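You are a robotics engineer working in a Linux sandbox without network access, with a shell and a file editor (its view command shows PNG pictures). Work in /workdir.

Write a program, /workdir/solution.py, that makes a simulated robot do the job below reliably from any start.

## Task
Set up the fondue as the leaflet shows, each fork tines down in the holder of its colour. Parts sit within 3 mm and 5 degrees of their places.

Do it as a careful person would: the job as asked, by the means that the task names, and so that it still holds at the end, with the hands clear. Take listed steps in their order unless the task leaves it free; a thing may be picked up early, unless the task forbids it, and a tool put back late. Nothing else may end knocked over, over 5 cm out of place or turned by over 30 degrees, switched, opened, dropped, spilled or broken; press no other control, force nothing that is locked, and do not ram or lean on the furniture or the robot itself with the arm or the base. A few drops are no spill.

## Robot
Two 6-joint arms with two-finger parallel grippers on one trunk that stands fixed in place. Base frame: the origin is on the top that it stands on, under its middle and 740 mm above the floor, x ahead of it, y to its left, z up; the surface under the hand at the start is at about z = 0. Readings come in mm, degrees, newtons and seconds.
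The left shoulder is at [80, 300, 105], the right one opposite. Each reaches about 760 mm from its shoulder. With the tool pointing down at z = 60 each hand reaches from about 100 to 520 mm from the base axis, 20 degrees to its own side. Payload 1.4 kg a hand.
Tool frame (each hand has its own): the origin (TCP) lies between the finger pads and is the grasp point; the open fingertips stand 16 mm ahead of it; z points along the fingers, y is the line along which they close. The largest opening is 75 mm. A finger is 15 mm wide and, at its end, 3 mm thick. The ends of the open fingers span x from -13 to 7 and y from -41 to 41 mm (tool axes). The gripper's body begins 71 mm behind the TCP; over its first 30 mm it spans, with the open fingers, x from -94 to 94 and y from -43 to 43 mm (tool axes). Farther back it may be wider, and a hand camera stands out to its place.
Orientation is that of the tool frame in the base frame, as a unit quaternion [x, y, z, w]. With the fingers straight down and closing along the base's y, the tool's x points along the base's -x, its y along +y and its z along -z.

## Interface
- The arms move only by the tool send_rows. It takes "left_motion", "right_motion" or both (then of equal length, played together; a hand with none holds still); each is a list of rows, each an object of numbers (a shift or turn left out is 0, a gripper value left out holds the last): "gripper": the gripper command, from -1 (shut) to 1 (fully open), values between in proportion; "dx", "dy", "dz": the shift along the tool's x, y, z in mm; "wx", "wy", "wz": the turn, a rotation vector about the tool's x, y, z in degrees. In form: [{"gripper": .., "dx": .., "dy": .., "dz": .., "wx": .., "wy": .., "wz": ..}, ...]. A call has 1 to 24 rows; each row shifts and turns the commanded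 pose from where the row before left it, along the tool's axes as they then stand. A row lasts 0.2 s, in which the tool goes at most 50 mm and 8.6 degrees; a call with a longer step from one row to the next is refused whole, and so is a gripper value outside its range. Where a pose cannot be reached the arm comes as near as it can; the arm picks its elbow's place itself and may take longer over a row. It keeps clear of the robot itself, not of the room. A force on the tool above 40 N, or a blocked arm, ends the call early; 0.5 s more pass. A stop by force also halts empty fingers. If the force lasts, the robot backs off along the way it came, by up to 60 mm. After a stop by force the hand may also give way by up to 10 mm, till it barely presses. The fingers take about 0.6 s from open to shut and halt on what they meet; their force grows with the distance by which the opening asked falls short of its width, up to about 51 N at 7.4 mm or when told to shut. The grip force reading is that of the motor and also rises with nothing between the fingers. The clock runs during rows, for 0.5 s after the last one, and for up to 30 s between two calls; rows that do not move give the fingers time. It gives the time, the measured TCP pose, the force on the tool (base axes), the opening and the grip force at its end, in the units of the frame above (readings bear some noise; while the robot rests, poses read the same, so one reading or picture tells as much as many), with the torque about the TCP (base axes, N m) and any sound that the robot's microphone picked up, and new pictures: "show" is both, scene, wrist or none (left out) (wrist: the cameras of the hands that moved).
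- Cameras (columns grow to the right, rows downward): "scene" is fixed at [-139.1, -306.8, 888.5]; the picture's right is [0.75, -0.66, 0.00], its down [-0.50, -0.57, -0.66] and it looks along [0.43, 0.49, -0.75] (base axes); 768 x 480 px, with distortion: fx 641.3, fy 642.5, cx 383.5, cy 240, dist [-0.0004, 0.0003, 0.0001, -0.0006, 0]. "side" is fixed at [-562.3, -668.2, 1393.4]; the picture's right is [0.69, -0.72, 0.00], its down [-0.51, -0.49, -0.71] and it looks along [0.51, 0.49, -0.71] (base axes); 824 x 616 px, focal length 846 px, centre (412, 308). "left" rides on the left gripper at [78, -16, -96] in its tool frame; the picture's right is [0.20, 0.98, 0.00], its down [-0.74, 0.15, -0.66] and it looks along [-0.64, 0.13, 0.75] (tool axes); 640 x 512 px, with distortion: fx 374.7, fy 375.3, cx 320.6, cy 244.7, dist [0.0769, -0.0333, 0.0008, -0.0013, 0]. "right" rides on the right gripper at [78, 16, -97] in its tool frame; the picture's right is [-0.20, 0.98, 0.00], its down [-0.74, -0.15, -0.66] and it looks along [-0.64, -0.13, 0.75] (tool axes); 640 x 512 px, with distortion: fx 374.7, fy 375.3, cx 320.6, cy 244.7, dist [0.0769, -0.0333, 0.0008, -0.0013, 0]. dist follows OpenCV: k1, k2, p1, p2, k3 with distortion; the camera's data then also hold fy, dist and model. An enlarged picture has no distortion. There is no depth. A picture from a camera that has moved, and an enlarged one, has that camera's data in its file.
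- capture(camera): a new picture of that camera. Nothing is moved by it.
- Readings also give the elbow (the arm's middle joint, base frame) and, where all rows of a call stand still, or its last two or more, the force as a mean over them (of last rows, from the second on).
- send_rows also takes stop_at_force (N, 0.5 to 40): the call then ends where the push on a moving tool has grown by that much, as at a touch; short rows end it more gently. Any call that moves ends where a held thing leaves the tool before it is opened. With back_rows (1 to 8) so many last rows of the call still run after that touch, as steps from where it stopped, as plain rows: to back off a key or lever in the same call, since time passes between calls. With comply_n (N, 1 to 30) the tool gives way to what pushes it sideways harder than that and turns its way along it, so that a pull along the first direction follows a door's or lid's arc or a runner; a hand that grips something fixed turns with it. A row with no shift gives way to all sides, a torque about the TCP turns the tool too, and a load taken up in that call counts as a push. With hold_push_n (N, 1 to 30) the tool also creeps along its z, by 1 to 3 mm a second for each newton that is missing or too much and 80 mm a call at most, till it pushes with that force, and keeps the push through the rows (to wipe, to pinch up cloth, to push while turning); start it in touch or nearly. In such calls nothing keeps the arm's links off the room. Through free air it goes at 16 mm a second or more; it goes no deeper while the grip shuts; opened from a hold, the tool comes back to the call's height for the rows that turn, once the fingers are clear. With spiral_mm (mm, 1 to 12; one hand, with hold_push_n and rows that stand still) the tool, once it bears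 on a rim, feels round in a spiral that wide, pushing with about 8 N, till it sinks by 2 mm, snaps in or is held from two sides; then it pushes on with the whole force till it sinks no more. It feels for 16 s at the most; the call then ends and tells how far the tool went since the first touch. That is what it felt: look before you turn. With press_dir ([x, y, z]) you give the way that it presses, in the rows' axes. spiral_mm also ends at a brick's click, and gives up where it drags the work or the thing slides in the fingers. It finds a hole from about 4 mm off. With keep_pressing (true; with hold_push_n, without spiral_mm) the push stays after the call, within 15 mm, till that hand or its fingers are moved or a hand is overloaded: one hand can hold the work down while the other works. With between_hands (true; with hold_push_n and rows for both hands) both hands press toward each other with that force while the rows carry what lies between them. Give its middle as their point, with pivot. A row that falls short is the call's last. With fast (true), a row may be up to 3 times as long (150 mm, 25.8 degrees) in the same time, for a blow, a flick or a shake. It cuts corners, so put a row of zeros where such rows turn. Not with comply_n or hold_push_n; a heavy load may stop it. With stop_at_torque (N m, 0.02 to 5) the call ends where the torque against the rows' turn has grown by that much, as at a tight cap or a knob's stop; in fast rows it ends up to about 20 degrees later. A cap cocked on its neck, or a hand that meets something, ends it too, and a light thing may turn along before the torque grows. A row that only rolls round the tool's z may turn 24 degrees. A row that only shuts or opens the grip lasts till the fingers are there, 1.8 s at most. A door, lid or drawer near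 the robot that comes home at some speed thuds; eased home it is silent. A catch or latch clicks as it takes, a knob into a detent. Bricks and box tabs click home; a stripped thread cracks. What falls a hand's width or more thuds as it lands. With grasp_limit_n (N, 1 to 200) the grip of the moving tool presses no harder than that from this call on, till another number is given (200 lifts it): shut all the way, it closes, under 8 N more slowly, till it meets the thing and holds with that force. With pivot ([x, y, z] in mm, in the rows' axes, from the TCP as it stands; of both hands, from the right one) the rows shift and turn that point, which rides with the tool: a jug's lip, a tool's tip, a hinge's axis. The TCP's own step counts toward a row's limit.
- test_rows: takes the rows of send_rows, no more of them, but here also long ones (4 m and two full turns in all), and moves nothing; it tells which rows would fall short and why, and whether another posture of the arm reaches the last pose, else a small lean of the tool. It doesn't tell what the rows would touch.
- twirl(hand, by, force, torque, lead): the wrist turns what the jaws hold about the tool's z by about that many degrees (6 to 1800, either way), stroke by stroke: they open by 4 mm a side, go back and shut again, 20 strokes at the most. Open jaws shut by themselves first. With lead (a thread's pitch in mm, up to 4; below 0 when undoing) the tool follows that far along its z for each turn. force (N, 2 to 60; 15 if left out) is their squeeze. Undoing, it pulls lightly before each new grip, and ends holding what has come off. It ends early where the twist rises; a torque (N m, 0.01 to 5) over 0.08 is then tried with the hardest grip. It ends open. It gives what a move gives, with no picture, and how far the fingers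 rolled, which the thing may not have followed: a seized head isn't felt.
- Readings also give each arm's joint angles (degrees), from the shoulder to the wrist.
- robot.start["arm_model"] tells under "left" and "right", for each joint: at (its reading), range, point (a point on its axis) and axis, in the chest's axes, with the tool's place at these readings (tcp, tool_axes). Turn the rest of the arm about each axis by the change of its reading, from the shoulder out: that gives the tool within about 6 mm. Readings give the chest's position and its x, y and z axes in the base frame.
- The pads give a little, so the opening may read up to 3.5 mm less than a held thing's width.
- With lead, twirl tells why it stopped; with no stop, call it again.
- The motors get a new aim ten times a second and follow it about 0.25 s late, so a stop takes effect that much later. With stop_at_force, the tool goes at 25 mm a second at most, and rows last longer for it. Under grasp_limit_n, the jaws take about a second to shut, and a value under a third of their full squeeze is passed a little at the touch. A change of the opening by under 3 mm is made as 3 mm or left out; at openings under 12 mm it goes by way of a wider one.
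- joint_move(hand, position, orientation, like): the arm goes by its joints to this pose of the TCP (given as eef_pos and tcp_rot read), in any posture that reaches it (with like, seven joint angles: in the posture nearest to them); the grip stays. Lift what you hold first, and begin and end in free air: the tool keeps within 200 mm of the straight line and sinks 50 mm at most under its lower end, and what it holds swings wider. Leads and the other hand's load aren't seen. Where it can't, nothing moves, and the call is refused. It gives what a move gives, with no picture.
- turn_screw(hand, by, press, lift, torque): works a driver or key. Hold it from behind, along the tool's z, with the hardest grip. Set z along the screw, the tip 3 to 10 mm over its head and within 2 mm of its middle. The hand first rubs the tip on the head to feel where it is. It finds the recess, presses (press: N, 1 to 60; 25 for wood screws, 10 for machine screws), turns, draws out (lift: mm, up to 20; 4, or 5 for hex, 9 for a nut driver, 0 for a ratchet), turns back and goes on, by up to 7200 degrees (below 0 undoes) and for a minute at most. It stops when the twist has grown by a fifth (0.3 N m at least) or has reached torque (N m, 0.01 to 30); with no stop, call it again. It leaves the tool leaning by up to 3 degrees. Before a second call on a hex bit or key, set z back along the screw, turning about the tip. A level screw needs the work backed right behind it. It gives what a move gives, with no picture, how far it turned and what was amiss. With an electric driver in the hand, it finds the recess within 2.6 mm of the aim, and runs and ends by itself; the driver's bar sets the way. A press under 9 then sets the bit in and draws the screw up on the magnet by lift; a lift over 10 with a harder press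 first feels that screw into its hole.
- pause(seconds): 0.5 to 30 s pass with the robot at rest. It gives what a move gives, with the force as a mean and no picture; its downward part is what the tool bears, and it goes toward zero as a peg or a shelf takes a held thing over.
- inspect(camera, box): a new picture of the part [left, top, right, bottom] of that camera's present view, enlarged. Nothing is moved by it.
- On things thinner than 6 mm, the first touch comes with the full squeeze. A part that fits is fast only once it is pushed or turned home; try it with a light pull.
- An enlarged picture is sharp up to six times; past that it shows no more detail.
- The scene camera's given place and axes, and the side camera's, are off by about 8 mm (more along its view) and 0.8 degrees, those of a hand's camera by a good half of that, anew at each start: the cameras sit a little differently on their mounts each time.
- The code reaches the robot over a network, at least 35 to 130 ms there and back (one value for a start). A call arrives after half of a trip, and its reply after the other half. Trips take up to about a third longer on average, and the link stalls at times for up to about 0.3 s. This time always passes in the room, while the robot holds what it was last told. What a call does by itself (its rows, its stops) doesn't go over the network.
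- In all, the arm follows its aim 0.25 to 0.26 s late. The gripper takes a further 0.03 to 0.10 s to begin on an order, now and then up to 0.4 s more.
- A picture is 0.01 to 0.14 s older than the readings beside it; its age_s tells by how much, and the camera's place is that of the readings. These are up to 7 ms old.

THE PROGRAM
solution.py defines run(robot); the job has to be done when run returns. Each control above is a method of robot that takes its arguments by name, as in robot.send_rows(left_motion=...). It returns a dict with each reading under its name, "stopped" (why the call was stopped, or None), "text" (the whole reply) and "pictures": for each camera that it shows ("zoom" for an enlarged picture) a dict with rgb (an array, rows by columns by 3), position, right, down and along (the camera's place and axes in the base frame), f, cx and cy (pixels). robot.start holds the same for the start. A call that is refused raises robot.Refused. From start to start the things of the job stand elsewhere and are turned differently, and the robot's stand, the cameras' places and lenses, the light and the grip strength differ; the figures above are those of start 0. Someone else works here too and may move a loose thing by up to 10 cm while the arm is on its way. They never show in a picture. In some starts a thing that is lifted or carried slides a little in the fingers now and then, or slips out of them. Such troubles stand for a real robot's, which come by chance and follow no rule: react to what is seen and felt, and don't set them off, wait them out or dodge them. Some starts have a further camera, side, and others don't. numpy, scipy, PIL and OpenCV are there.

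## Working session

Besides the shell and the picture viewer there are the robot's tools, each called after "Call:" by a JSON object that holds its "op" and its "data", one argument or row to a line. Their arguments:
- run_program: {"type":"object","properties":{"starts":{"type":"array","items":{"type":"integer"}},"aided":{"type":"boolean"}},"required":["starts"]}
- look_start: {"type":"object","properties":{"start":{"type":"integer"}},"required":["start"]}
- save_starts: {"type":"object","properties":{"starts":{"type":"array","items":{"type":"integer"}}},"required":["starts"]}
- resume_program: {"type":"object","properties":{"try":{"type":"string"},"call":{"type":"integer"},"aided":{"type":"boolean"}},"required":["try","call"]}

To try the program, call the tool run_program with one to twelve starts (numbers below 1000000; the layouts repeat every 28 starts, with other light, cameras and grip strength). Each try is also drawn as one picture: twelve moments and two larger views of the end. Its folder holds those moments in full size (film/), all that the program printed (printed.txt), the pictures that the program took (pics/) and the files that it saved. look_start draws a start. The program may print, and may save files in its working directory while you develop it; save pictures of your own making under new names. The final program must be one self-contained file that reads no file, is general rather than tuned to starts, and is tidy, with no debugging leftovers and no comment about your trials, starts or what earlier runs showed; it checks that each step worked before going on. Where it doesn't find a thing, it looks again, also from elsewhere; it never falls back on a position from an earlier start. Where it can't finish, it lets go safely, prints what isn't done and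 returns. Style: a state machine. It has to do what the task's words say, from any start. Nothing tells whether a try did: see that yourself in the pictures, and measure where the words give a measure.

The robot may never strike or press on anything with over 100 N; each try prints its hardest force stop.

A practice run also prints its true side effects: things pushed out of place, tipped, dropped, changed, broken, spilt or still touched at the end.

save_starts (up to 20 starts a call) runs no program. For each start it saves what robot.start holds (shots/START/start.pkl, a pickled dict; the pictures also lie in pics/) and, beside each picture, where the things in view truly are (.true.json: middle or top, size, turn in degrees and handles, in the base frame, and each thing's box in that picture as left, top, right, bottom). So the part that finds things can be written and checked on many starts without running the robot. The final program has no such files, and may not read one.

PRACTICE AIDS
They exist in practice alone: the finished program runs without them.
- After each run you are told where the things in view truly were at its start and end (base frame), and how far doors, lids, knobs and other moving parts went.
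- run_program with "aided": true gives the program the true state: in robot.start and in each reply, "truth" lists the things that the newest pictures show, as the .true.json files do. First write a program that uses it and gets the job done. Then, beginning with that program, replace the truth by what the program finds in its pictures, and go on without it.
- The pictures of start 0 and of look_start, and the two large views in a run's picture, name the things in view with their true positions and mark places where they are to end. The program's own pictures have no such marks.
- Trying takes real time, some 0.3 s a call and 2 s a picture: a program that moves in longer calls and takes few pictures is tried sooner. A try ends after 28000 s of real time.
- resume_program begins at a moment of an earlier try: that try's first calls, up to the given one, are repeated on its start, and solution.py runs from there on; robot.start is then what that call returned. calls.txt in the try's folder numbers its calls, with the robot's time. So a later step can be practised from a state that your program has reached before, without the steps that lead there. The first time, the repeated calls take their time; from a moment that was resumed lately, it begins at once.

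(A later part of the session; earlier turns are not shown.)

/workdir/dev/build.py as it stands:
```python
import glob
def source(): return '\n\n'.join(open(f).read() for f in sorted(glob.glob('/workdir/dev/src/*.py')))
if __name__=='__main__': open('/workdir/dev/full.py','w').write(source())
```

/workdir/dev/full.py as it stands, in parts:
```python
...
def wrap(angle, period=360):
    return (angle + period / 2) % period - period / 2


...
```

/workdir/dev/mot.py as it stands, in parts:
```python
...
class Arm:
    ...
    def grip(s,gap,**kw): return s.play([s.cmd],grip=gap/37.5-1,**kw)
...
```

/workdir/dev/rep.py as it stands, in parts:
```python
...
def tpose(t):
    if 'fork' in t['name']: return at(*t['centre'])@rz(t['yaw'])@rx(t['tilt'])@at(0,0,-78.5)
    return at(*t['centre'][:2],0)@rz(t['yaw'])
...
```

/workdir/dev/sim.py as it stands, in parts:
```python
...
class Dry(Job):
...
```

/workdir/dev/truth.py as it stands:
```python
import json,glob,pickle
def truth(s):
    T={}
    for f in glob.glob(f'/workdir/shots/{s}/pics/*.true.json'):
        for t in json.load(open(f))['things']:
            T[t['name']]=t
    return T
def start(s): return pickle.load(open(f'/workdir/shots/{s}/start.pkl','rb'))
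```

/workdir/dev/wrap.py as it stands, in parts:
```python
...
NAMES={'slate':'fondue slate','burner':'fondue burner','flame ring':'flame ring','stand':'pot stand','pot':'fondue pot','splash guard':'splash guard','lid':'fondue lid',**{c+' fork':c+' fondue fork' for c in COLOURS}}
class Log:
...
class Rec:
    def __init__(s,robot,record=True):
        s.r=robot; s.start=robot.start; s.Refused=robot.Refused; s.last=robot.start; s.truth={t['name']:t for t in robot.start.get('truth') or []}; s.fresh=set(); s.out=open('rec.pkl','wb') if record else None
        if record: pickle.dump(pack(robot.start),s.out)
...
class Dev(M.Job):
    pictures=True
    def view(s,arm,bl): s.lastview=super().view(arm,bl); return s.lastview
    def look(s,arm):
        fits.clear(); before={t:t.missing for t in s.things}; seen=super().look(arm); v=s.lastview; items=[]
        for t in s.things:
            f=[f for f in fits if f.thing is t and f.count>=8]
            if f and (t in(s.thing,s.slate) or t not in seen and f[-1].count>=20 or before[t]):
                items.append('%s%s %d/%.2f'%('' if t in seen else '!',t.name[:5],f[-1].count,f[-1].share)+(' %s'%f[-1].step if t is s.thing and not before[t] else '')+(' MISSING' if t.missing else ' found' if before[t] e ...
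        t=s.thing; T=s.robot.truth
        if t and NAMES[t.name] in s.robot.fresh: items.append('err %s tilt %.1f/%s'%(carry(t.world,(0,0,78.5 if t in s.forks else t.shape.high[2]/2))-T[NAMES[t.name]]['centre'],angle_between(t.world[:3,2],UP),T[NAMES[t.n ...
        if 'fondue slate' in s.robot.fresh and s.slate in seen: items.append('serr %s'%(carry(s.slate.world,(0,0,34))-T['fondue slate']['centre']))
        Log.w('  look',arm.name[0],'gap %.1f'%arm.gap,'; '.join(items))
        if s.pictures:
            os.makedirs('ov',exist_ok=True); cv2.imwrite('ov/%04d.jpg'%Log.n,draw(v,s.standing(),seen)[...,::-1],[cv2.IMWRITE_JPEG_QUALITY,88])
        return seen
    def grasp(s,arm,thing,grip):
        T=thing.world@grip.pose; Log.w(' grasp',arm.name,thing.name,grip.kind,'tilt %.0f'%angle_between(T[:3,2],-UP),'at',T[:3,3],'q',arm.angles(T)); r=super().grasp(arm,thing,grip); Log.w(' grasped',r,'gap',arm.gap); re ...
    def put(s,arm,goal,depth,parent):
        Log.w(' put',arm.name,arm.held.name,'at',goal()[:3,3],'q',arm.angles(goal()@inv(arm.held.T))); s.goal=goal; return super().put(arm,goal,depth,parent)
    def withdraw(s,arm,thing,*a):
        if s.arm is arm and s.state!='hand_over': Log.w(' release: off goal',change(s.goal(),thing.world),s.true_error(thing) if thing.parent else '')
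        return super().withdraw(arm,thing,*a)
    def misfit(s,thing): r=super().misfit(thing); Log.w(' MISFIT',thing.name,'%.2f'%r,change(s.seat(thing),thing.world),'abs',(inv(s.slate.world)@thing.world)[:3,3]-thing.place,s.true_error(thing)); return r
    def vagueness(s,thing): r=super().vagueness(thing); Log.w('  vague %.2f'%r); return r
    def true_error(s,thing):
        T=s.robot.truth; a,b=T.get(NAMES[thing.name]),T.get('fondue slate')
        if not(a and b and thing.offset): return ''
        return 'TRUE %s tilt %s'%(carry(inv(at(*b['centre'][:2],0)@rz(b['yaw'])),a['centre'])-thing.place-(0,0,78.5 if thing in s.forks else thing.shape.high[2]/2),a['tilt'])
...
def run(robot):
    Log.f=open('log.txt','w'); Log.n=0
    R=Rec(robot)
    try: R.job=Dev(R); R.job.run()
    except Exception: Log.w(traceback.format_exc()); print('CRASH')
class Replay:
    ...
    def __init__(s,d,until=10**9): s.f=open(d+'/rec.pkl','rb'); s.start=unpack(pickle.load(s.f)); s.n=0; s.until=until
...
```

Call:
{"op": "run_program", "data": {
  "starts": [44,46,51,53,54,57,59,60,61,63,66,67],
  "aided": true
}}

```text
start 44: the program ran to its end; ended at 30 s after 19 calls; force stops 0; side effects: none; picture: runs/011_start44/film.png
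truly, at the start (base frame, mm): fondue slate middle [447.0, 227.0, 34.0], turned -90.0 degrees; blue fondue fork middle [412.0, 9.0, 15.0], turned 35.0 degrees; yellow fondue fork middle [353.0, -33.0, 15.0], turned 35.0 degrees; green fondue fork middle [441.0, 30.0, 15.0], turned 35.0 degrees; white fondue fork middle [383.0, -12.0, 15.0], turned 35.0 degrees; fondue burner middle [284.0, 159.0, 16.0], turned -106.0 degrees; flame ring middle [291.0, 332.0, 6.0], turned -141.0 degrees; pot stand middle [482.0, 440.0, 36.0], turned -68.0 degrees; fondue pot middle [594.0, -58.0, 28.0], turned -94.0 degrees; splash guard middle [522.0, -188.0, 12.0], turned -90.0 degrees; fondue lid middle [241.0, -158.0, 15.0], turned 102.0 degrees; new cone middle [288.0, -286.0, 17.0], turned -90.0 degrees; crank nut middle [236.0, -406.0, 125.0], turned -90.0 degrees; bridge bar middle [236.0, -406.0, 93.0], turned -90.0 degrees; leaflet middle [447.0, -496.0, 133.0], turned -110.0 degrees; coffee mill middle [236.0, -406.0, 63.0], turned -90.0 degrees
truly, at the end (base frame, mm): fondue slate middle [447.0, 227.0, 34.0], turned -90.0 degrees; blue fondue fork middle [412.0, 9.0, 15.0], turned 35.0 degrees; yellow fondue fork middle [353.0, -33.0, 15.0], turned 35.0 degrees; green fondue fork middle [441.0, 30.0, 15.0], turned 35.0 degrees; white fondue fork middle [383.0, -12.0, 15.0], turned 35.0 degrees; fondue burner middle [284.0, 159.0, 16.0], turned -106.0 degrees; flame ring middle [291.0, 332.0, 6.0], turned -141.0 degrees; pot stand middle [482.0, 440.0, 36.0], turned -68.0 degrees; fondue pot middle [594.0, -58.0, 28.0], turned -94.0 degrees; splash guard middle [522.0, -188.0, 12.0], turned -90.0 degrees; fondue lid middle [241.0, -158.0, 15.0], turned 102.0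 degrees; crank nut middle [236.0, -406.0, 125.0], turned -90.0 degrees; mill crank middle [196.0, -406.0, 121.0], turned -180.0 degrees; bridge bar middle [236.0, -406.0, 93.0], turned -90.0 degrees; coffee mill middle [236.0, -406.0, 63.0], turned -90.0 degrees; new cone middle [288.0, -286.0, 17.0], turned -90.0 degrees
CRASH

start 46: the program ran to its end; ended at 29 s after 19 calls; force stops 0; side effects: none; picture: runs/011_start46/film.png
truly, at the start (base frame, mm): fondue slate middle [340.0, 247.0, 34.0], turned 81.0 degrees; blue fondue fork middle [351.0, -13.0, 15.0], turned 7.0 degrees; yellow fondue fork middle [280.0, -22.0, 15.0], turned 7.0 degrees; green fondue fork middle [387.0, -9.0, 15.0], turned 7.0 degrees; white fondue fork middle [315.0, -18.0, 15.0], turned 7.0 degrees; fondue burner middle [237.0, 508.0, 16.0], turned -56.0 degrees; flame ring middle [355.0, 420.0, 6.0], turned -38.0 degrees; pot stand middle [537.0, 427.0, 36.0], turned -70.0 degrees; fondue pot middle [591.0, -64.0, 28.0], turned -90.0 degrees; splash guard middle [522.0, -188.0, 12.0], turned -90.0 degrees; fondue lid middle [312.0, -192.0, 15.0], turned -43.0 degrees; new cone middle [288.0, -286.0, 17.0], turned -90.0 degrees; bridge bar middle [236.0, -406.0, 93.0], turned -90.0 degrees; leaflet middle [444.0, -496.0, 133.0], turned -109.0 degrees; coffee mill middle [236.0, -406.0, 63.0], turned -90.0 degrees; leaflet middle [682.0, 237.0, 133.0], turned -108.0 degrees
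truly, at the end (base frame, mm): fondue slate middle [340.0, 247.0, 34.0], turned 81.0 degrees; blue fondue fork middle [351.0, -13.0, 15.0], turned 7.0 degrees; yellow fondue fork middle [280.0, -22.0, 15.0], turned 7.0 degrees; green fondue fork middle [387.0, -9.0, 15.0], turned 7.0 degrees; white fondue fork middle [315.0, -18.0, 15.0], turned 7.0 degrees; fondue burner middle [237.0, 508.0, 16.0], turned -56.0 degrees; flame ring middle [355.0, 420.0, 6.0], turned -38.0 degrees; pot stand middle [537.0, 427.0, 36.0], turned -70.0 degrees; fondue pot middle [591.0, -64.0, 28.0], turned -90.0 degrees; splash guard middle [522.0, -188.0, 12.0], turned -90.0 degrees; fondue lid middle [312.0, -192.0, 15.0], turned -43.0 degrees; coffee mill middle [236.0, -406.0, 63.0], turned -90.0 degrees; new cone middle [288.0, -286.0, 17.0], turned -90.0 degrees; leaflet middle [444.0, -496.0, 133.0], turned -109.0 degrees; leaflet middle [682.0, 237.0, 133.0], turned -108.0 degrees
CRASH

start 51: the program ran to its end; ended at 29 s after 19 calls; force stops 0; side effects: none; picture: runs/011_start51/film.png
truly, at the start (base frame, mm): fondue slate middle [397.0, 227.0, 34.0], turned -90.0 degrees; blue fondue fork middle [398.0, 7.0, 15.0], turned 4.0 degrees; yellow fondue fork middle [326.0, 2.0, 15.0], turned 4.0 degrees; green fondue fork middle [434.0, 9.0, 15.0], turned 4.0 degrees; white fondue fork middle [362.0, 4.0, 15.0], turned 4.0 degrees; fondue burner middle [246.0, 214.0, 16.0], turned -172.0 degrees; flame ring middle [279.0, 525.0, 6.0], turned -65.0 degrees; pot stand middle [419.0, 435.0, 36.0], turned -76.0 degrees; fondue pot middle [552.0, -53.0, 28.0], turned -90.0 degrees; splash guard middle [343.0, -178.0, 12.0], turned -78.0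 degrees; fondue lid middle [133.0, 7.0, 15.0], turned 123.0 degrees; leaflet middle [644.0, 232.0, 133.0], turned -109.0 degrees; fork rest middle [382.0, -1.0, 6.0], turned -86.0 degrees; crank nut middle [186.0, -406.0, 125.0], turned -90.0 degrees; leaflet middle [394.0, -496.0, 133.0], turned -109.0 degrees; bridge bar middle [186.0, -406.0, 93.0], turned -90.0 degrees
truly, at the end (base frame, mm): fondue slate middle [397.0, 227.0, 34.0], turned -90.0 degrees; blue fondue fork middle [398.0, 7.0, 15.0], turned 4.0 degrees; yellow fondue fork middle [326.0, 2.0, 15.0], turned 4.0 degrees; green fondue fork middle [434.0, 9.0, 15.0], turned 4.0 degrees; white fondue fork middle [362.0, 4.0, 15.0], turned 4.0 degrees; fondue burner middle [246.0, 214.0, 16.0], turned -172.0 degrees; flame ring middle [279.0, 525.0, 6.0], turned -65.0 degrees; pot stand middle [419.0, 435.0, 36.0], turned -76.0 degrees; fondue pot middle [552.0, -53.0, 28.0], turned -90.0 degrees; splash guard middle [343.0, -178.0, 12.0], turned -78.0 degrees; fondue lid middle [133.0, 7.0, 15.0], turned 123.0 degrees; crank nut middle [186.0, -406.0, 125.0], turned -90.0 degrees; bridge bar middle [186.0, -406.0, 93.0], turned -90.0 degrees; mill crank middle [146.0, -406.0, 121.0], turned -180.0 degrees; leaflet middle [394.0, -496.0, 133.0], turned -109.0 degrees; coffee mill middle [186.0, -406.0, 63.0], turned -90.0 degrees
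CRASH

start 53: the program ran to its end; ended at 29 s after 19 calls; force stops 0; side effects: none; picture: runs/011_start53/film.png
truly, at the start (base frame, mm): fondue slate middle [387.0, 184.0, 34.0], turned 0.0 degrees; blue fondue fork middle [461.0, 5.0, 15.0], turned 4.0 degrees; yellow fondue fork middle [389.0, 0.0, 15.0], turned 4.0 degrees; green fondue fork middle [497.0, 8.0, 15.0], turned 4.0 degrees; white fondue fork middle [425.0, 2.0, 15.0], turned 4.0 degrees; fondue burner middle [311.0, 434.0, 16.0], turned 138.0 degrees; flame ring middle [279.0, 325.0, 6.0], turned -142.0 degrees; pot stand middle [517.0, 385.0, 36.0], turned -99.0 degrees; fondue pot middle [602.0, -53.0, 28.0], turned -90.0 degrees; splash guard middle [443.0, -170.0, 12.0], turned -26.0 degrees; fondue lid middle [281.0, -157.0, 15.0], turned 115.0 degrees; new cone middle [288.0, -286.0, 17.0], turned -90.0 degrees; crank nut middle [236.0, -406.0, 125.0], turned -90.0 degrees; bridge bar middle [236.0, -406.0, 93.0], turned -90.0 degrees; leaflet middle [448.0, -496.0, 133.0], turned -110.0 degrees; coffee mill middle [236.0, -406.0, 63.0], turned -90.0 degrees
truly, at the end (base frame, mm): fondue slate middle [387.0, 184.0, 34.0], turned 0.0 degrees; blue fondue fork middle [461.0, 5.0, 15.0], turned 4.0 degrees; yellow fondue fork middle [389.0, 0.0, 15.0], turned 4.0 degrees; green fondue fork middle [497.0, 8.0, 15.0], turned 4.0 degrees; white fondue fork middle [425.0, 2.0, 15.0], turned 4.0 degrees; fondue burner middle [311.0, 434.0, 16.0], turned 138.0 degrees; flame ring middle [279.0, 325.0, 6.0], turned -142.0 degrees; pot stand middle [517.0, 385.0, 36.0], turned -99.0 degrees; fondue pot middle [602.0, -53.0, 28.0], turned -90.0 degrees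; splash guard middle [443.0, -170.0, 12.0], turned -26.0 degrees; fondue lid middle [281.0, -157.0, 15.0], turned 115.0 degrees; crank nut middle [236.0, -406.0, 125.0], turned -90.0 degrees; mill crank middle [196.0, -406.0, 121.0], turned -180.0 degrees; bridge bar middle [236.0, -406.0, 93.0], turned -90.0 degrees; coffee mill middle [236.0, -406.0, 63.0], turned -90.0 degrees; new cone middle [288.0, -286.0, 17.0], turned -90.0 degrees
CRASH

start 54: the program ran to its end; ended at 28 s after 19 calls; force stops 0; side effects: none; picture: runs/011_start54/film.png
truly, at the start (base frame, mm): fondue slate middle [366.0, 216.0, 34.0], turned -17.0 degrees; blue fondue fork middle [453.0, -2.0, 15.0], turned -4.0 degrees; yellow fondue fork middle [381.0, 3.0, 15.0], turned -4.0 degrees; green fondue fork middle [489.0, -5.0, 15.0], turned -4.0 degrees; white fondue fork middle [417.0, 0.0, 15.0], turned -4.0 degrees; fondue burner middle [386.0, 521.0, 16.0], turned 20.0 degrees; flame ring middle [396.0, 413.0, 6.0], turned 66.0 degrees; pot stand middle [537.0, 427.0, 36.0], turned -70.0 degrees; fondue pot middle [598.0, -54.0, 28.0], turned -89.0 degrees; splash guard middle [504.0, -191.0, 12.0], turned -94.0 degrees; fondue lid middle [240.0, -29.0, 15.0], turned -137.0 degrees; new cone middle [288.0, -286.0, 17.0], turned -90.0 degrees; crank nut middle [236.0, -406.0, 125.0], turned -90.0 degrees; bridge bar middle [236.0, -406.0, 93.0], turned -90.0 degrees; leaflet middle [447.0, -496.0, 133.0], turned -110.0 degrees; coffee mill middle [236.0, -406.0, 63.0], turned -90.0 degrees
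truly, at the end (base frame, mm): fondue slate middle [366.0, 216.0, 34.0], turned -17.0 degrees; blue fondue fork middle [453.0, -2.0, 15.0], turned -4.0 degrees; yellow fondue fork middle [381.0, 3.0, 15.0], turned -4.0 degrees; green fondue fork middle [489.0, -5.0, 15.0], turned -4.0 degrees; white fondue fork middle [417.0, 0.0, 15.0], turned -4.0 degrees; fondue burner middle [386.0, 521.0, 16.0], turned 20.0 degrees; flame ring middle [396.0, 413.0, 6.0], turned 66.0 degrees; pot stand middle [537.0, 427.0, 36.0], turned -70.0 degrees; fondue pot middle [598.0, -54.0, 28.0], turned -89.0 degrees; splash guard middle [504.0, -191.0, 12.0], turned -94.0 degrees; fondue lid middle [240.0, -29.0, 15.0], turned -137.0 degrees; crank nut middle [236.0, -406.0, 125.0], turned -90.0 degrees; mill crank middle [196.0, -406.0, 121.0], turned -180.0 degrees; bridge bar middle [236.0, -406.0, 93.0], turned -90.0 degrees; coffee mill middle [236.0, -406.0, 63.0], turned -90.0 degrees; new cone middle [288.0, -286.0, 17.0], turned -90.0 degrees
CRASH

start 57: the program ran to its end; ended at 29 s after 19 calls; force stops 0; side effects: none; picture: runs/011_start57/film.png
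truly, at the start (base frame, mm): fondue slate middle [359.0, 401.0, 34.0], turned -164.0 degrees; blue fondue fork middle [448.0, 199.0, 15.0], turned 0.0 degrees; yellow fondue fork middle [376.0, 199.0, 15.0], turned 0.0 degrees; green fondue fork middle [484.0, 199.0, 15.0], turned 0.0 degrees; white fondue fork middle [412.0, 199.0, 15.0], turned 0.0 degrees; fondue burner middle [289.0, 599.0, 16.0], turned -119.0 degrees; flame ring middle [381.0, 589.0, 6.0], turned -56.0 degrees; pot stand middle [537.0, 627.0, 36.0], turned -70.0 degrees; fondue pot middle [602.0, 147.0, 28.0], turned -90.0 degrees; splash guard middle [533.0, 16.0, 12.0], turned -90.0 degrees; fondue lid middle [257.0, 167.0, 15.0], turned -99.0 degrees; crank nut middle [236.0, -206.0, 125.0], turned -90.0 degrees; bridge bar middle [236.0, -206.0, 93.0], turned -90.0 degrees; leaflet middle [444.0, -296.0, 133.0], turned -109.0 degrees; mill crank middle [196.0, -206.0, 121.0], turned -180.0 degrees; coffee mill middle [236.0, -206.0, 63.0], turned -90.0 degrees
truly, at the end (base frame, mm): fondue slate middle [359.0, 401.0, 34.0], turned -164.0 degrees; blue fondue fork middle [448.0, 199.0, 15.0], turned 0.0 degrees; yellow fondue fork middle [376.0, 199.0, 15.0], turned 0.0 degrees; green fondue fork middle [484.0, 199.0, 15.0], turned 0.0 degrees; white fondue fork middle [412.0, 199.0, 15.0], turned 0.0 degrees; fondue burner middle [289.0, 599.0, 16.0], turned -119.0 degrees; flame ring middle [381.0, 589.0, 6.0], turned -56.0 degrees; pot stand middle [537.0, 627.0, 36.0], turned -70.0 degrees; fondue pot middle [602.0, 147.0, 28.0], turned -90.0 degrees; splash guard middle [533.0, 16.0, 12.0], turned -90.0 degrees; fondue lid middle [257.0, 167.0, 15.0], turned -99.0 degrees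; crank nut middle [236.0, -206.0, 125.0], turned -90.0 degrees; mill crank middle [196.0, -206.0, 121.0], turned -180.0 degrees; bridge bar middle [236.0, -206.0, 93.0], turned -90.0 degrees; leaflet middle [444.0, -296.0, 133.0], turned -109.0 degrees; coffee mill middle [236.0, -206.0, 63.0], turned -90.0 degrees
CRASH

start 59: the program ran to its end; ended at 31 s after 19 calls; force stops 0; side effects: none; picture: runs/011_start59/film.png
truly, at the start (base frame, mm): fondue slate middle [447.0, 227.0, 34.0], turned -90.0 degrees; blue fondue fork middle [370.0, -9.0, 15.0], turned 5.0 degrees; yellow fondue fork middle [299.0, -14.0, 15.0], turned 5.0 degrees; green fondue fork middle [406.0, -6.0, 15.0], turned 5.0 degrees; white fondue fork middle [335.0, -11.0, 15.0], turned 5.0 degrees; fondue burner middle [289.0, 264.0, 16.0], turned 47.0 degrees; flame ring middle [331.0, 412.0, 6.0], turned -74.0 degrees; pot stand middle [461.0, 460.0, 36.0], turned -85.0 degrees; fondue pot middle [589.0, -56.0, 28.0], turned -92.0 degrees; splash guard middle [538.0, -191.0, 12.0], turned -93.0 degrees; fondue lid middle [349.0, -189.0, 15.0], turned 60.0 degrees; new cone middle [288.0, -286.0, 17.0], turned -90.0 degrees; crank nut middle [236.0, -406.0, 125.0], turned -90.0 degrees; bridge bar middle [236.0, -406.0, 93.0], turned -90.0 degrees; leaflet middle [445.0, -496.0, 133.0], turned -109.0 degrees; coffee mill middle [236.0, -406.0, 63.0], turned -90.0 degrees
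truly, at the end (base frame, mm): fondue slate middle [447.0, 227.0, 34.0], turned -90.0 degrees; blue fondue fork middle [370.0, -9.0, 15.0], turned 5.0 degrees; yellow fondue fork middle [299.0, -14.0, 15.0], turned 5.0 degrees; green fondue fork middle [406.0, -6.0, 15.0], turned 5.0 degrees; white fondue fork middle [335.0, -11.0, 15.0], turned 5.0 degrees; fondue burner middle [289.0, 264.0, 16.0], turned 47.0 degrees; flame ring middle [331.0, 412.0, 6.0], turned -74.0 degrees; pot stand middle [461.0, 460.0, 36.0], turned -85.0 degrees; fondue pot middle [589.0, -56.0, 28.0], turned -92.0 degrees; splash guard middle [538.0, -191.0, 12.0], turned -93.0 degrees; fondue lid middle [349.0, -189.0, 15.0], turned 60.0 degrees; crank nut middle [236.0, -406.0, 125.0], turned -90.0 degrees; mill crank middle [196.0, -406.0, 121.0], turned -180.0 degrees; bridge bar middle [236.0, -406.0, 93.0], turned -90.0 degrees; coffee mill middle [236.0, -406.0, 63.0], turned -90.0 degrees; new cone middle [288.0, -286.0, 17.0], turned -90.0 degrees
CRASH

start 60: the program ran to its end; ended at 28 s after 19 calls; force stops 0; side effects: none; picture: runs/011_start60/film.png
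truly, at the start (base frame, mm): fondue slate middle [447.0, 227.0, 34.0], turned -90.0 degrees; blue fondue fork middle [403.0, -15.0, 15.0], turned -9.0 degrees; yellow fondue fork middle [332.0, -4.0, 15.0], turned -9.0 degrees; green fondue fork middle [439.0, -21.0, 15.0], turned -9.0 degrees; white fondue fork middle [367.0, -10.0, 15.0], turned -9.0 degrees; fondue burner middle [287.0, 148.0, 16.0], turned 111.0 degrees; flame ring middle [253.0, 329.0, 6.0], turned 90.0 degrees; pot stand middle [463.0, 448.0, 36.0], turned -78.0 degrees; fondue pot middle [602.0, -53.0, 28.0], turned -90.0 degrees; splash guard middle [504.0, -178.0, 12.0], turned -88.0 degrees; fondue lid middle [309.0, -201.0, 15.0], turned -23.0 degrees; new cone middle [288.0, -286.0, 17.0], turned -90.0 degrees; crank nut middle [236.0, -406.0, 125.0], turned -90.0 degrees; bridge bar middle [236.0, -406.0, 93.0], turned -90.0 degrees; leaflet middle [448.0, -496.0, 133.0], turned -110.0 degrees; coffee mill middle [236.0, -406.0, 63.0], turned -90.0 degrees
truly, at the end (base frame, mm): fondue slate middle [447.0, 227.0, 34.0], turned -90.0 degrees; blue fondue fork middle [403.0, -15.0, 15.0], turned -9.0 degrees; yellow fondue fork middle [332.0, -4.0, 15.0], turned -9.0 degrees; green fondue fork middle [439.0, -21.0, 15.0], turned -9.0 degrees; white fondue fork middle [367.0, -10.0, 15.0], turned -9.0 degrees; fondue burner middle [287.0, 148.0, 16.0], turned 111.0 degrees; flame ring middle [253.0, 329.0, 6.0], turned 90.0 degrees; pot stand middle [463.0, 448.0, 36.0], turned -78.0 degrees; fondue pot middle [602.0, -53.0, 28.0], turned -90.0 degrees; splash guard middle [504.0, -178.0, 12.0], turned -88.0 degrees; fondue lid middle [309.0, -201.0, 15.0], turned -23.0 degrees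; crank nut middle [236.0, -406.0, 125.0], turned -90.0 degrees; mill crank middle [196.0, -406.0, 121.0], turned -180.0 degrees; bridge bar middle [236.0, -406.0, 93.0], turned -90.0 degrees; coffee mill middle [236.0, -406.0, 63.0], turned -90.0 degrees; new cone middle [288.0, -286.0, 17.0], turned -90.0 degrees
CRASH

start 61: the program ran to its end; ended at 30 s after 19 calls; force stops 0; side effects: none; picture: runs/011_start61/film.png
truly, at the start (base frame, mm): fondue slate middle [275.0, 172.0, 34.0], turned 8.0 degrees; blue fondue fork middle [394.0, -71.0, 15.0], turned -9.0 degrees; yellow fondue fork middle [323.0, -59.0, 15.0], turned -9.0 degrees; green fondue fork middle [429.0, -77.0, 15.0], turned -9.0 degrees; white fondue fork middle [358.0, -65.0, 15.0], turned -9.0 degrees; fondue burner middle [181.0, 321.0, 16.0], turned 164.0 degrees; flame ring middle [348.0, 374.0, 6.0], turned 98.0 degrees; pot stand middle [476.0, 387.0, 36.0], turned -81.0 degrees; fondue pot middle [550.0, -105.0, 28.0], turned -90.0 degrees; splash guard middle [486.0, -239.0, 12.0], turned -85.0 degrees; fondue lid middle [211.0, -93.0, 15.0], turned 58.0 degrees; fork rest middle [376.0, -75.0, 6.0], turned -99.0 degrees; new cone middle [238.0, -336.0, 17.0], turned -90.0 degrees; leaflet middle [612.0, 176.0, 133.0], turned -94.0 degrees; crank nut middle [186.0, -456.0, 125.0], turned -90.0 degrees; bridge bar middle [186.0, -456.0, 93.0], turned -90.0 degrees
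truly, at the end (base frame, mm): fondue slate middle [275.0, 172.0, 34.0], turned 8.0 degrees; blue fondue fork middle [394.0, -71.0, 15.0], turned -9.0 degrees; yellow fondue fork middle [323.0, -59.0, 15.0], turned -9.0 degrees; green fondue fork middle [429.0, -77.0, 15.0], turned -9.0 degrees; white fondue fork middle [358.0, -65.0, 15.0], turned -9.0 degrees; fondue burner middle [181.0, 321.0, 16.0], turned 164.0 degrees; flame ring middle [348.0, 374.0, 6.0], turned 98.0 degrees; pot stand middle [476.0, 387.0, 36.0], turned -81.0 degrees; fondue pot middle [550.0, -105.0, 28.0], turned -90.0 degrees; splash guard middle [486.0, -239.0, 12.0], turned -85.0 degrees; fondue lid middle [211.0, -93.0, 15.0], turned 58.0 degrees; crank nut middle [186.0, -456.0, 125.0], turned -90.0 degrees; bridge bar middle [186.0, -456.0, 93.0], turned -90.0 degrees; mill crank middle [146.0, -456.0, 121.0], turned -180.0 degrees; new cone middle [238.0, -336.0, 17.0], turned -90.0 degrees; coffee mill middle [186.0, -456.0, 63.0], turned -90.0 degrees
CRASH

start 63: the program ran to its end; ended at 29 s after 19 calls; force stops 0; side effects: none; picture: runs/011_start63/film.png
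truly, at the start (base frame, mm): fondue slate middle [354.0, 184.0, 34.0], turned -177.0 degrees; blue fondue fork middle [393.0, -19.0, 15.0], turned 12.0 degrees; yellow fondue fork middle [323.0, -34.0, 15.0], turned 12.0 degrees; green fondue fork middle [429.0, -11.0, 15.0], turned 12.0 degrees; white fondue fork middle [358.0, -27.0, 15.0], turned 12.0 degrees; fondue burner middle [349.0, 333.0, 16.0], turned 33.0 degrees; flame ring middle [234.0, 528.0, 6.0], turned 26.0 degrees; pot stand middle [475.0, 412.0, 36.0], turned -99.0 degrees; fondue pot middle [552.0, -53.0, 28.0], turned -90.0 degrees; splash guard middle [503.0, -184.0, 12.0], turned -95.0 degrees; fondue lid middle [103.0, 92.0, 15.0], turned 19.0 degrees; new cone middle [238.0, -286.0, 17.0], turned -90.0 degrees; fork rest middle [378.0, -29.0, 6.0], turned -78.0 degrees; leaflet middle [644.0, 232.0, 133.0], turned -109.0 degrees; crank nut middle [186.0, -406.0, 125.0], turned -90.0 degrees; leaflet middle [394.0, -496.0, 133.0], turned -109.0 degrees
truly, at the end (base frame, mm): fondue slate middle [354.0, 184.0, 34.0], turned -177.0 degrees; blue fondue fork middle [393.0, -19.0, 15.0], turned 12.0 degrees; yellow fondue fork middle [323.0, -34.0, 15.0], turned 12.0 degrees; green fondue fork middle [429.0, -11.0, 15.0], turned 12.0 degrees; white fondue fork middle [358.0, -27.0, 15.0], turned 12.0 degrees; fondue burner middle [349.0, 333.0, 16.0], turned 33.0 degrees; flame ring middle [234.0, 528.0, 6.0], turned 26.0 degrees; pot stand middle [475.0, 412.0, 36.0], turned -99.0 degrees; fondue pot middle [552.0, -53.0, 28.0], turned -90.0 degrees; splash guard middle [503.0, -184.0, 12.0], turned -95.0 degrees; fondue lid middle [103.0, 92.0, 15.0], turned 19.0 degrees; crank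 nut middle [186.0, -406.0, 125.0], turned -90.0 degrees; bridge bar middle [186.0, -406.0, 93.0], turned -90.0 degrees; mill crank middle [146.0, -406.0, 121.0], turned -180.0 degrees; leaflet middle [394.0, -496.0, 133.0], turned -109.0 degrees; coffee mill middle [186.0, -406.0, 63.0], turned -90.0 degrees
CRASH

start 66: the program ran to its end; ended at 31 s after 19 calls; force stops 0; side effects: none; picture: runs/011_start66/film.png
truly, at the start (base frame, mm): fondue slate middle [497.0, 477.0, 34.0], turned -90.0 degrees; blue fondue fork middle [479.0, 240.0, 15.0], turned -1.0 degrees; yellow fondue fork middle [407.0, 241.0, 15.0], turned -1.0 degrees; green fondue fork middle [515.0, 240.0, 15.0], turned -1.0 degrees; white fondue fork middle [443.0, 241.0, 15.0], turned -1.0 degrees; fondue burner middle [350.0, 655.0, 16.0], turned -24.0 degrees; flame ring middle [330.0, 484.0, 6.0], turned -60.0 degrees; pot stand middle [561.0, 676.0, 36.0], turned -102.0 degrees; fondue pot middle [645.0, 160.0, 28.0], turned -99.0 degrees; splash guard middle [466.0, 76.0, 12.0], turned 166.0 degrees; fondue lid middle [326.0, 358.0, 15.0], turned 171.0 degrees; leaflet middle [494.0, -246.0, 133.0], turned -109.0 degrees; crank nut middle [286.0, -156.0, 125.0], turned -90.0 degrees; bridge bar middle [286.0, -156.0, 93.0], turned -90.0 degrees; coffee mill middle [286.0, -156.0, 63.0], turned -90.0 degrees; mill crank middle [246.0, -156.0, 121.0], turned -180.0 degrees
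truly, at the end (base frame, mm): fondue slate middle [497.0, 477.0, 34.0], turned -90.0 degrees; blue fondue fork middle [479.0, 240.0, 15.0], turned -1.0 degrees; yellow fondue fork middle [407.0, 241.0, 15.0], turned -1.0 degrees; green fondue fork middle [515.0, 240.0, 15.0], turned -1.0 degrees; white fondue fork middle [443.0, 241.0, 15.0], turned -1.0 degrees; fondue burner middle [350.0, 655.0, 16.0], turned -24.0 degrees; flame ring middle [330.0, 484.0, 6.0], turned -60.0 degrees; pot stand middle [561.0, 676.0, 36.0], turned -102.0 degrees; fondue pot middle [645.0, 160.0, 28.0], turned -99.0 degrees; splash guard middle [466.0, 76.0, 12.0], turned 166.0 degrees; fondue lid middle [326.0, 358.0, 15.0], turned 171.0 degrees; crank nut middle [286.0, -156.0, 125.0], turned -90.0 degrees; mill crank middle [246.0, -156.0, 121.0], turned -180.0 degrees; bridge bar middle [286.0, -156.0, 93.0], turned -90.0 degrees; yellow tray middle [248.0, -326.0, 11.0], turned -90.0 degrees; leaflet middle [494.0, -246.0, 133.0], turned -109.0 degrees
CRASH

start 67: the program ran to its end; ended at 29 s after 19 calls; force stops 0; side effects: none; picture: runs/011_start67/film.png
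truly, at the start (base frame, mm): fondue slate middle [350.0, 200.0, 34.0], turned -8.0 degrees; blue fondue fork middle [302.0, -2.0, 15.0], turned 31.0 degrees; yellow fondue fork middle [241.0, -39.0, 15.0], turned 31.0 degrees; green fondue fork middle [333.0, 17.0, 15.0], turned 31.0 degrees; white fondue fork middle [272.0, -21.0, 15.0], turned 31.0 degrees; fondue burner middle [328.0, 392.0, 16.0], turned 68.0 degrees; flame ring middle [357.0, 488.0, 6.0], turned -10.0 degrees; pot stand middle [479.0, 401.0, 36.0], turned -83.0 degrees; fondue pot middle [550.0, -61.0, 28.0], turned -90.0 degrees; splash guard middle [472.0, -188.0, 12.0], turned -90.0 degrees; fondue lid middle [353.0, -186.0, 15.0], turned 2.0 degrees; new cone middle [238.0, -286.0, 17.0], turned -90.0 degrees; leaflet middle [644.0, 232.0, 133.0], turned -109.0 degrees; fork rest middle [291.0, -16.0, 6.0], turned -59.0 degrees; leaflet middle [394.0, -496.0, 133.0], turned -109.0 degrees; coffee mill middle [186.0, -406.0, 63.0], turned -90.0 degrees
truly, at the end (base frame, mm): fondue slate middle [350.0, 200.0, 34.0], turned -8.0 degrees; blue fondue fork middle [302.0, -2.0, 15.0], turned 31.0 degrees; yellow fondue fork middle [241.0, -39.0, 15.0], turned 31.0 degrees; green fondue fork middle [333.0, 17.0, 15.0], turned 31.0 degrees; white fondue fork middle [272.0, -21.0, 15.0], turned 31.0 degrees; fondue burner middle [328.0, 392.0, 16.0], turned 68.0 degrees; flame ring middle [357.0, 488.0, 6.0], turned -10.0 degrees; pot stand middle [479.0, 401.0, 36.0], turned -83.0 degrees; fondue pot middle [550.0, -61.0, 28.0], turned -90.0 degrees; splash guard middle [472.0, -188.0, 12.0], turned -90.0 degrees; fondue lid middle [353.0, -186.0, 15.0], turned 2.0 degrees; leaflet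 middle [394.0, -496.0, 133.0], turned -109.0 degrees; new cone middle [238.0, -286.0, 17.0], turned -90.0 degrees; coffee mill middle [186.0, -406.0, 63.0], turned -90.0 degrees; leaflet middle [644.0, 232.0, 133.0], turned -109.0 degrees; fork rest middle [291.0, -16.0, 6.0], turned -59.0 degrees
CRASH
```

```bash
cd /workdir; tail -12 runs/011_start44/log.txt; cat /tmp/dry.txt | grep -v "is set up" | cut -c1-60 | tail -3
```

```text
                ~~~~~~~~~~~~~~~~~~~^^^
  File "/workdir/dev/full.py", line 1655, in survey
    self.look_for(self.things)
    ~~~~~~~~~~~~~^^^^^^^^^^^^^
  File "/workdir/dev/full.py", line 1309, in look_for
    self.look(arm)
    ~~~~~~~~~^^^^^
  File "/workdir/dev/wrap.py", line 58, in look
    t=s.thing; T=s.robot.truth
                 ^^^^^^^
AttributeError: 'Dev' object has no attribute 'robot'

Setback in hand_over: no clear way for the left arm
4 bur:L20 fla:L19 sta:L19 pot:L50 w8/374 spl:R19 (199,-40) s
5 bur:L10 fla:L19 sta:L19 pot:R40 w5/263 spl:R40 lid:L29 blu
```

```bash
cd /workdir/dev && python - <<'E'
p='wrap.py'; s=open(p).read()
s=s.replace("    pictures=True\n","    pictures=True\n    def __init__(s,robot): s.robot=robot; robot.job=s; super().__init__(robot)\n").replace("R.job=Dev(R); R.job.run()","Dev(R).run()")
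open(p,'w').write(s)
E
cat > w1.py <<'E'
"""wrapper smoke test on the dry sim"""
import wrap,sim,sys,os,types
from sim import *
os.makedirs('/tmp/w1',exist_ok=True); os.chdir('/tmp/w1')
M=wrap.M
s=0; T={**truth(28),**truth(0)}
class F(Fake):
    def send_rows(s,**o):
        r=super().send_rows(**o); r['truth']=list(T.values()); r['pictures']={}; return r
R=F(start(s)); R.X={}
class Inner(M.Job):
    sight_fingers,look,vagueness=Dry.sight_fingers,Dry.look,Dry.vagueness
    def grasp(s,arm,thing,grip): R.width=grip.width; return super().grasp(arm,thing,grip)
class D(wrap.Dev,Inner): pictures=False; lastview=None
wrap.Log.f=open('log.txt','w')
Rc=wrap.Rec(R); Rc.X={}; J=D(Rc); R.job=J; J.looks=0; J.story=[]; J.truth={t:tpose(T[NAMES[t.name]]) for t in J.things}
J.run()
E
python w1.py; tail -22 /tmp/w1/log.txt | cut -c1-200; grep -B1 -A1 Setback /tmp/dry.txt | cut -c1-250
```

```text
3 bur:L19 fla:L20 sta:L19 pot:L50 w8/411 spl:R29 (219,159) spl:L30 lid:L40 blu:R12 w7/324 yel:L20 w7/324 gre:R15 w8/306 whi:R23 w7/363 | 212 1665 107 24s route 9 max 2 [(1, 22), (2, 14), (3, 6), (4, 1)] {}
Setback in hand_over: no clear way for the left arm
The fondue is set up.Traceback (most recent call last):
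  File "/workdir/dev/w1.py", line 5, in <module>
    M=wrap.M
      ^^^^^^
AttributeError: 'function' object has no attribute 'M'
tail: cannot open '/tmp/w1/log.txt' for reading: No such file or directory
```

```bash
cd /workdir/dev && sed -i 's/^import wrap,sim,sys,os,types/import wrap as W,sim,sys,os,types/; s/M=wrap.M/M=W.M/; s/wrap\.Dev/W.Dev/; s/wrap\.Log/W.Log/; s/wrap\.Rec/W.Rec/' w1.py && python w1.py; tail -22 /tmp/w1/log.txt | cut -c1-200
```

```text
The fondue is set up.
 211     0  release: off goal [-0.01  0.   -0.    0.    0.   -0.  ] TRUE [133.17 -51.98 -78.  ] tilt 87
 213     0   look l gap 24.0 err [ 61.14 129.23  78.  ] tilt 0.0/87; serr [0. 0. 0.]
 213     0   vague 0.00
 213     0  MISFIT white fork 0.00 [  -0.01    0.     -0.     -0.      0.   -135.  ] abs [-0.   -0.01 -0.  ] TRUE [133.17 -51.98 -78.  ] tilt 87
 213     0 REVIEW white fork
 214     0   vague 0.00
 214     0  MISFIT lid 0.08 [  0.08   0.     0.1   -0.     0.01 -60.  ] abs [-0.   -0.2  -0.15] TRUE [ 261.93 -119.76 -144.8 ] tilt 0
 214     0   vague 0.00
 214     0  MISFIT splash guard 0.13 [-0.17  0.08 -0.05  0.03  0.05 30.  ] abs [ 0.   -0.3  -0.25] TRUE [ 417.1   112.63 -127.1 ] tilt 0
 214     0   vague 0.00
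 214     0  MISFIT pot 0.11 [-0.16 -0.02 -0.11 -0.01  0.13 -0.03] abs [ 0.08 -0.24 -0.2 ] TRUE [277.87 197.12 -78.  ] tilt 0
 214     0   vague 0.00
 214     0  MISFIT stand 0.06 [-0.15 -0.05 -0.09  0.    0.06 -0.01] abs [ 0.06 -0.15 -0.09] TRUE [-201.34   54.34  -13.15] tilt 0
 214     0   vague 0.00
 214     0  MISFIT blue fork 0.00 [  0.   0.   0.   0.  -0. -75.] abs [-0.  0.  0.] TRUE [129.67  97.86 -78.  ] tilt 87
 214     0   vague 0.00
 214     0  MISFIT yellow fork 0.00 [  0.   0.   0.   0.  -0. -60.] abs [-0.  0.  0.] TRUE [136.68 -11.82 -78.  ] tilt 87
 214     0   vague 0.00
 214     0  MISFIT green fork 0.00 [ -0.01  -0.    -0.    -0.     0.   -90.  ] abs [ 0.   -0.01 -0.  ] TRUE [126.16  57.71 -78.  ] tilt 87
 214     0   vague 0.00
 214     0  MISFIT white fork 0.00 [  -0.01    0.     -0.     -0.      0.   -135.  ] abs [-0.   -0.01 -0.  ] TRUE [133.17 -51.98 -78.  ] tilt 87
 214     0 FINISH white fork
```

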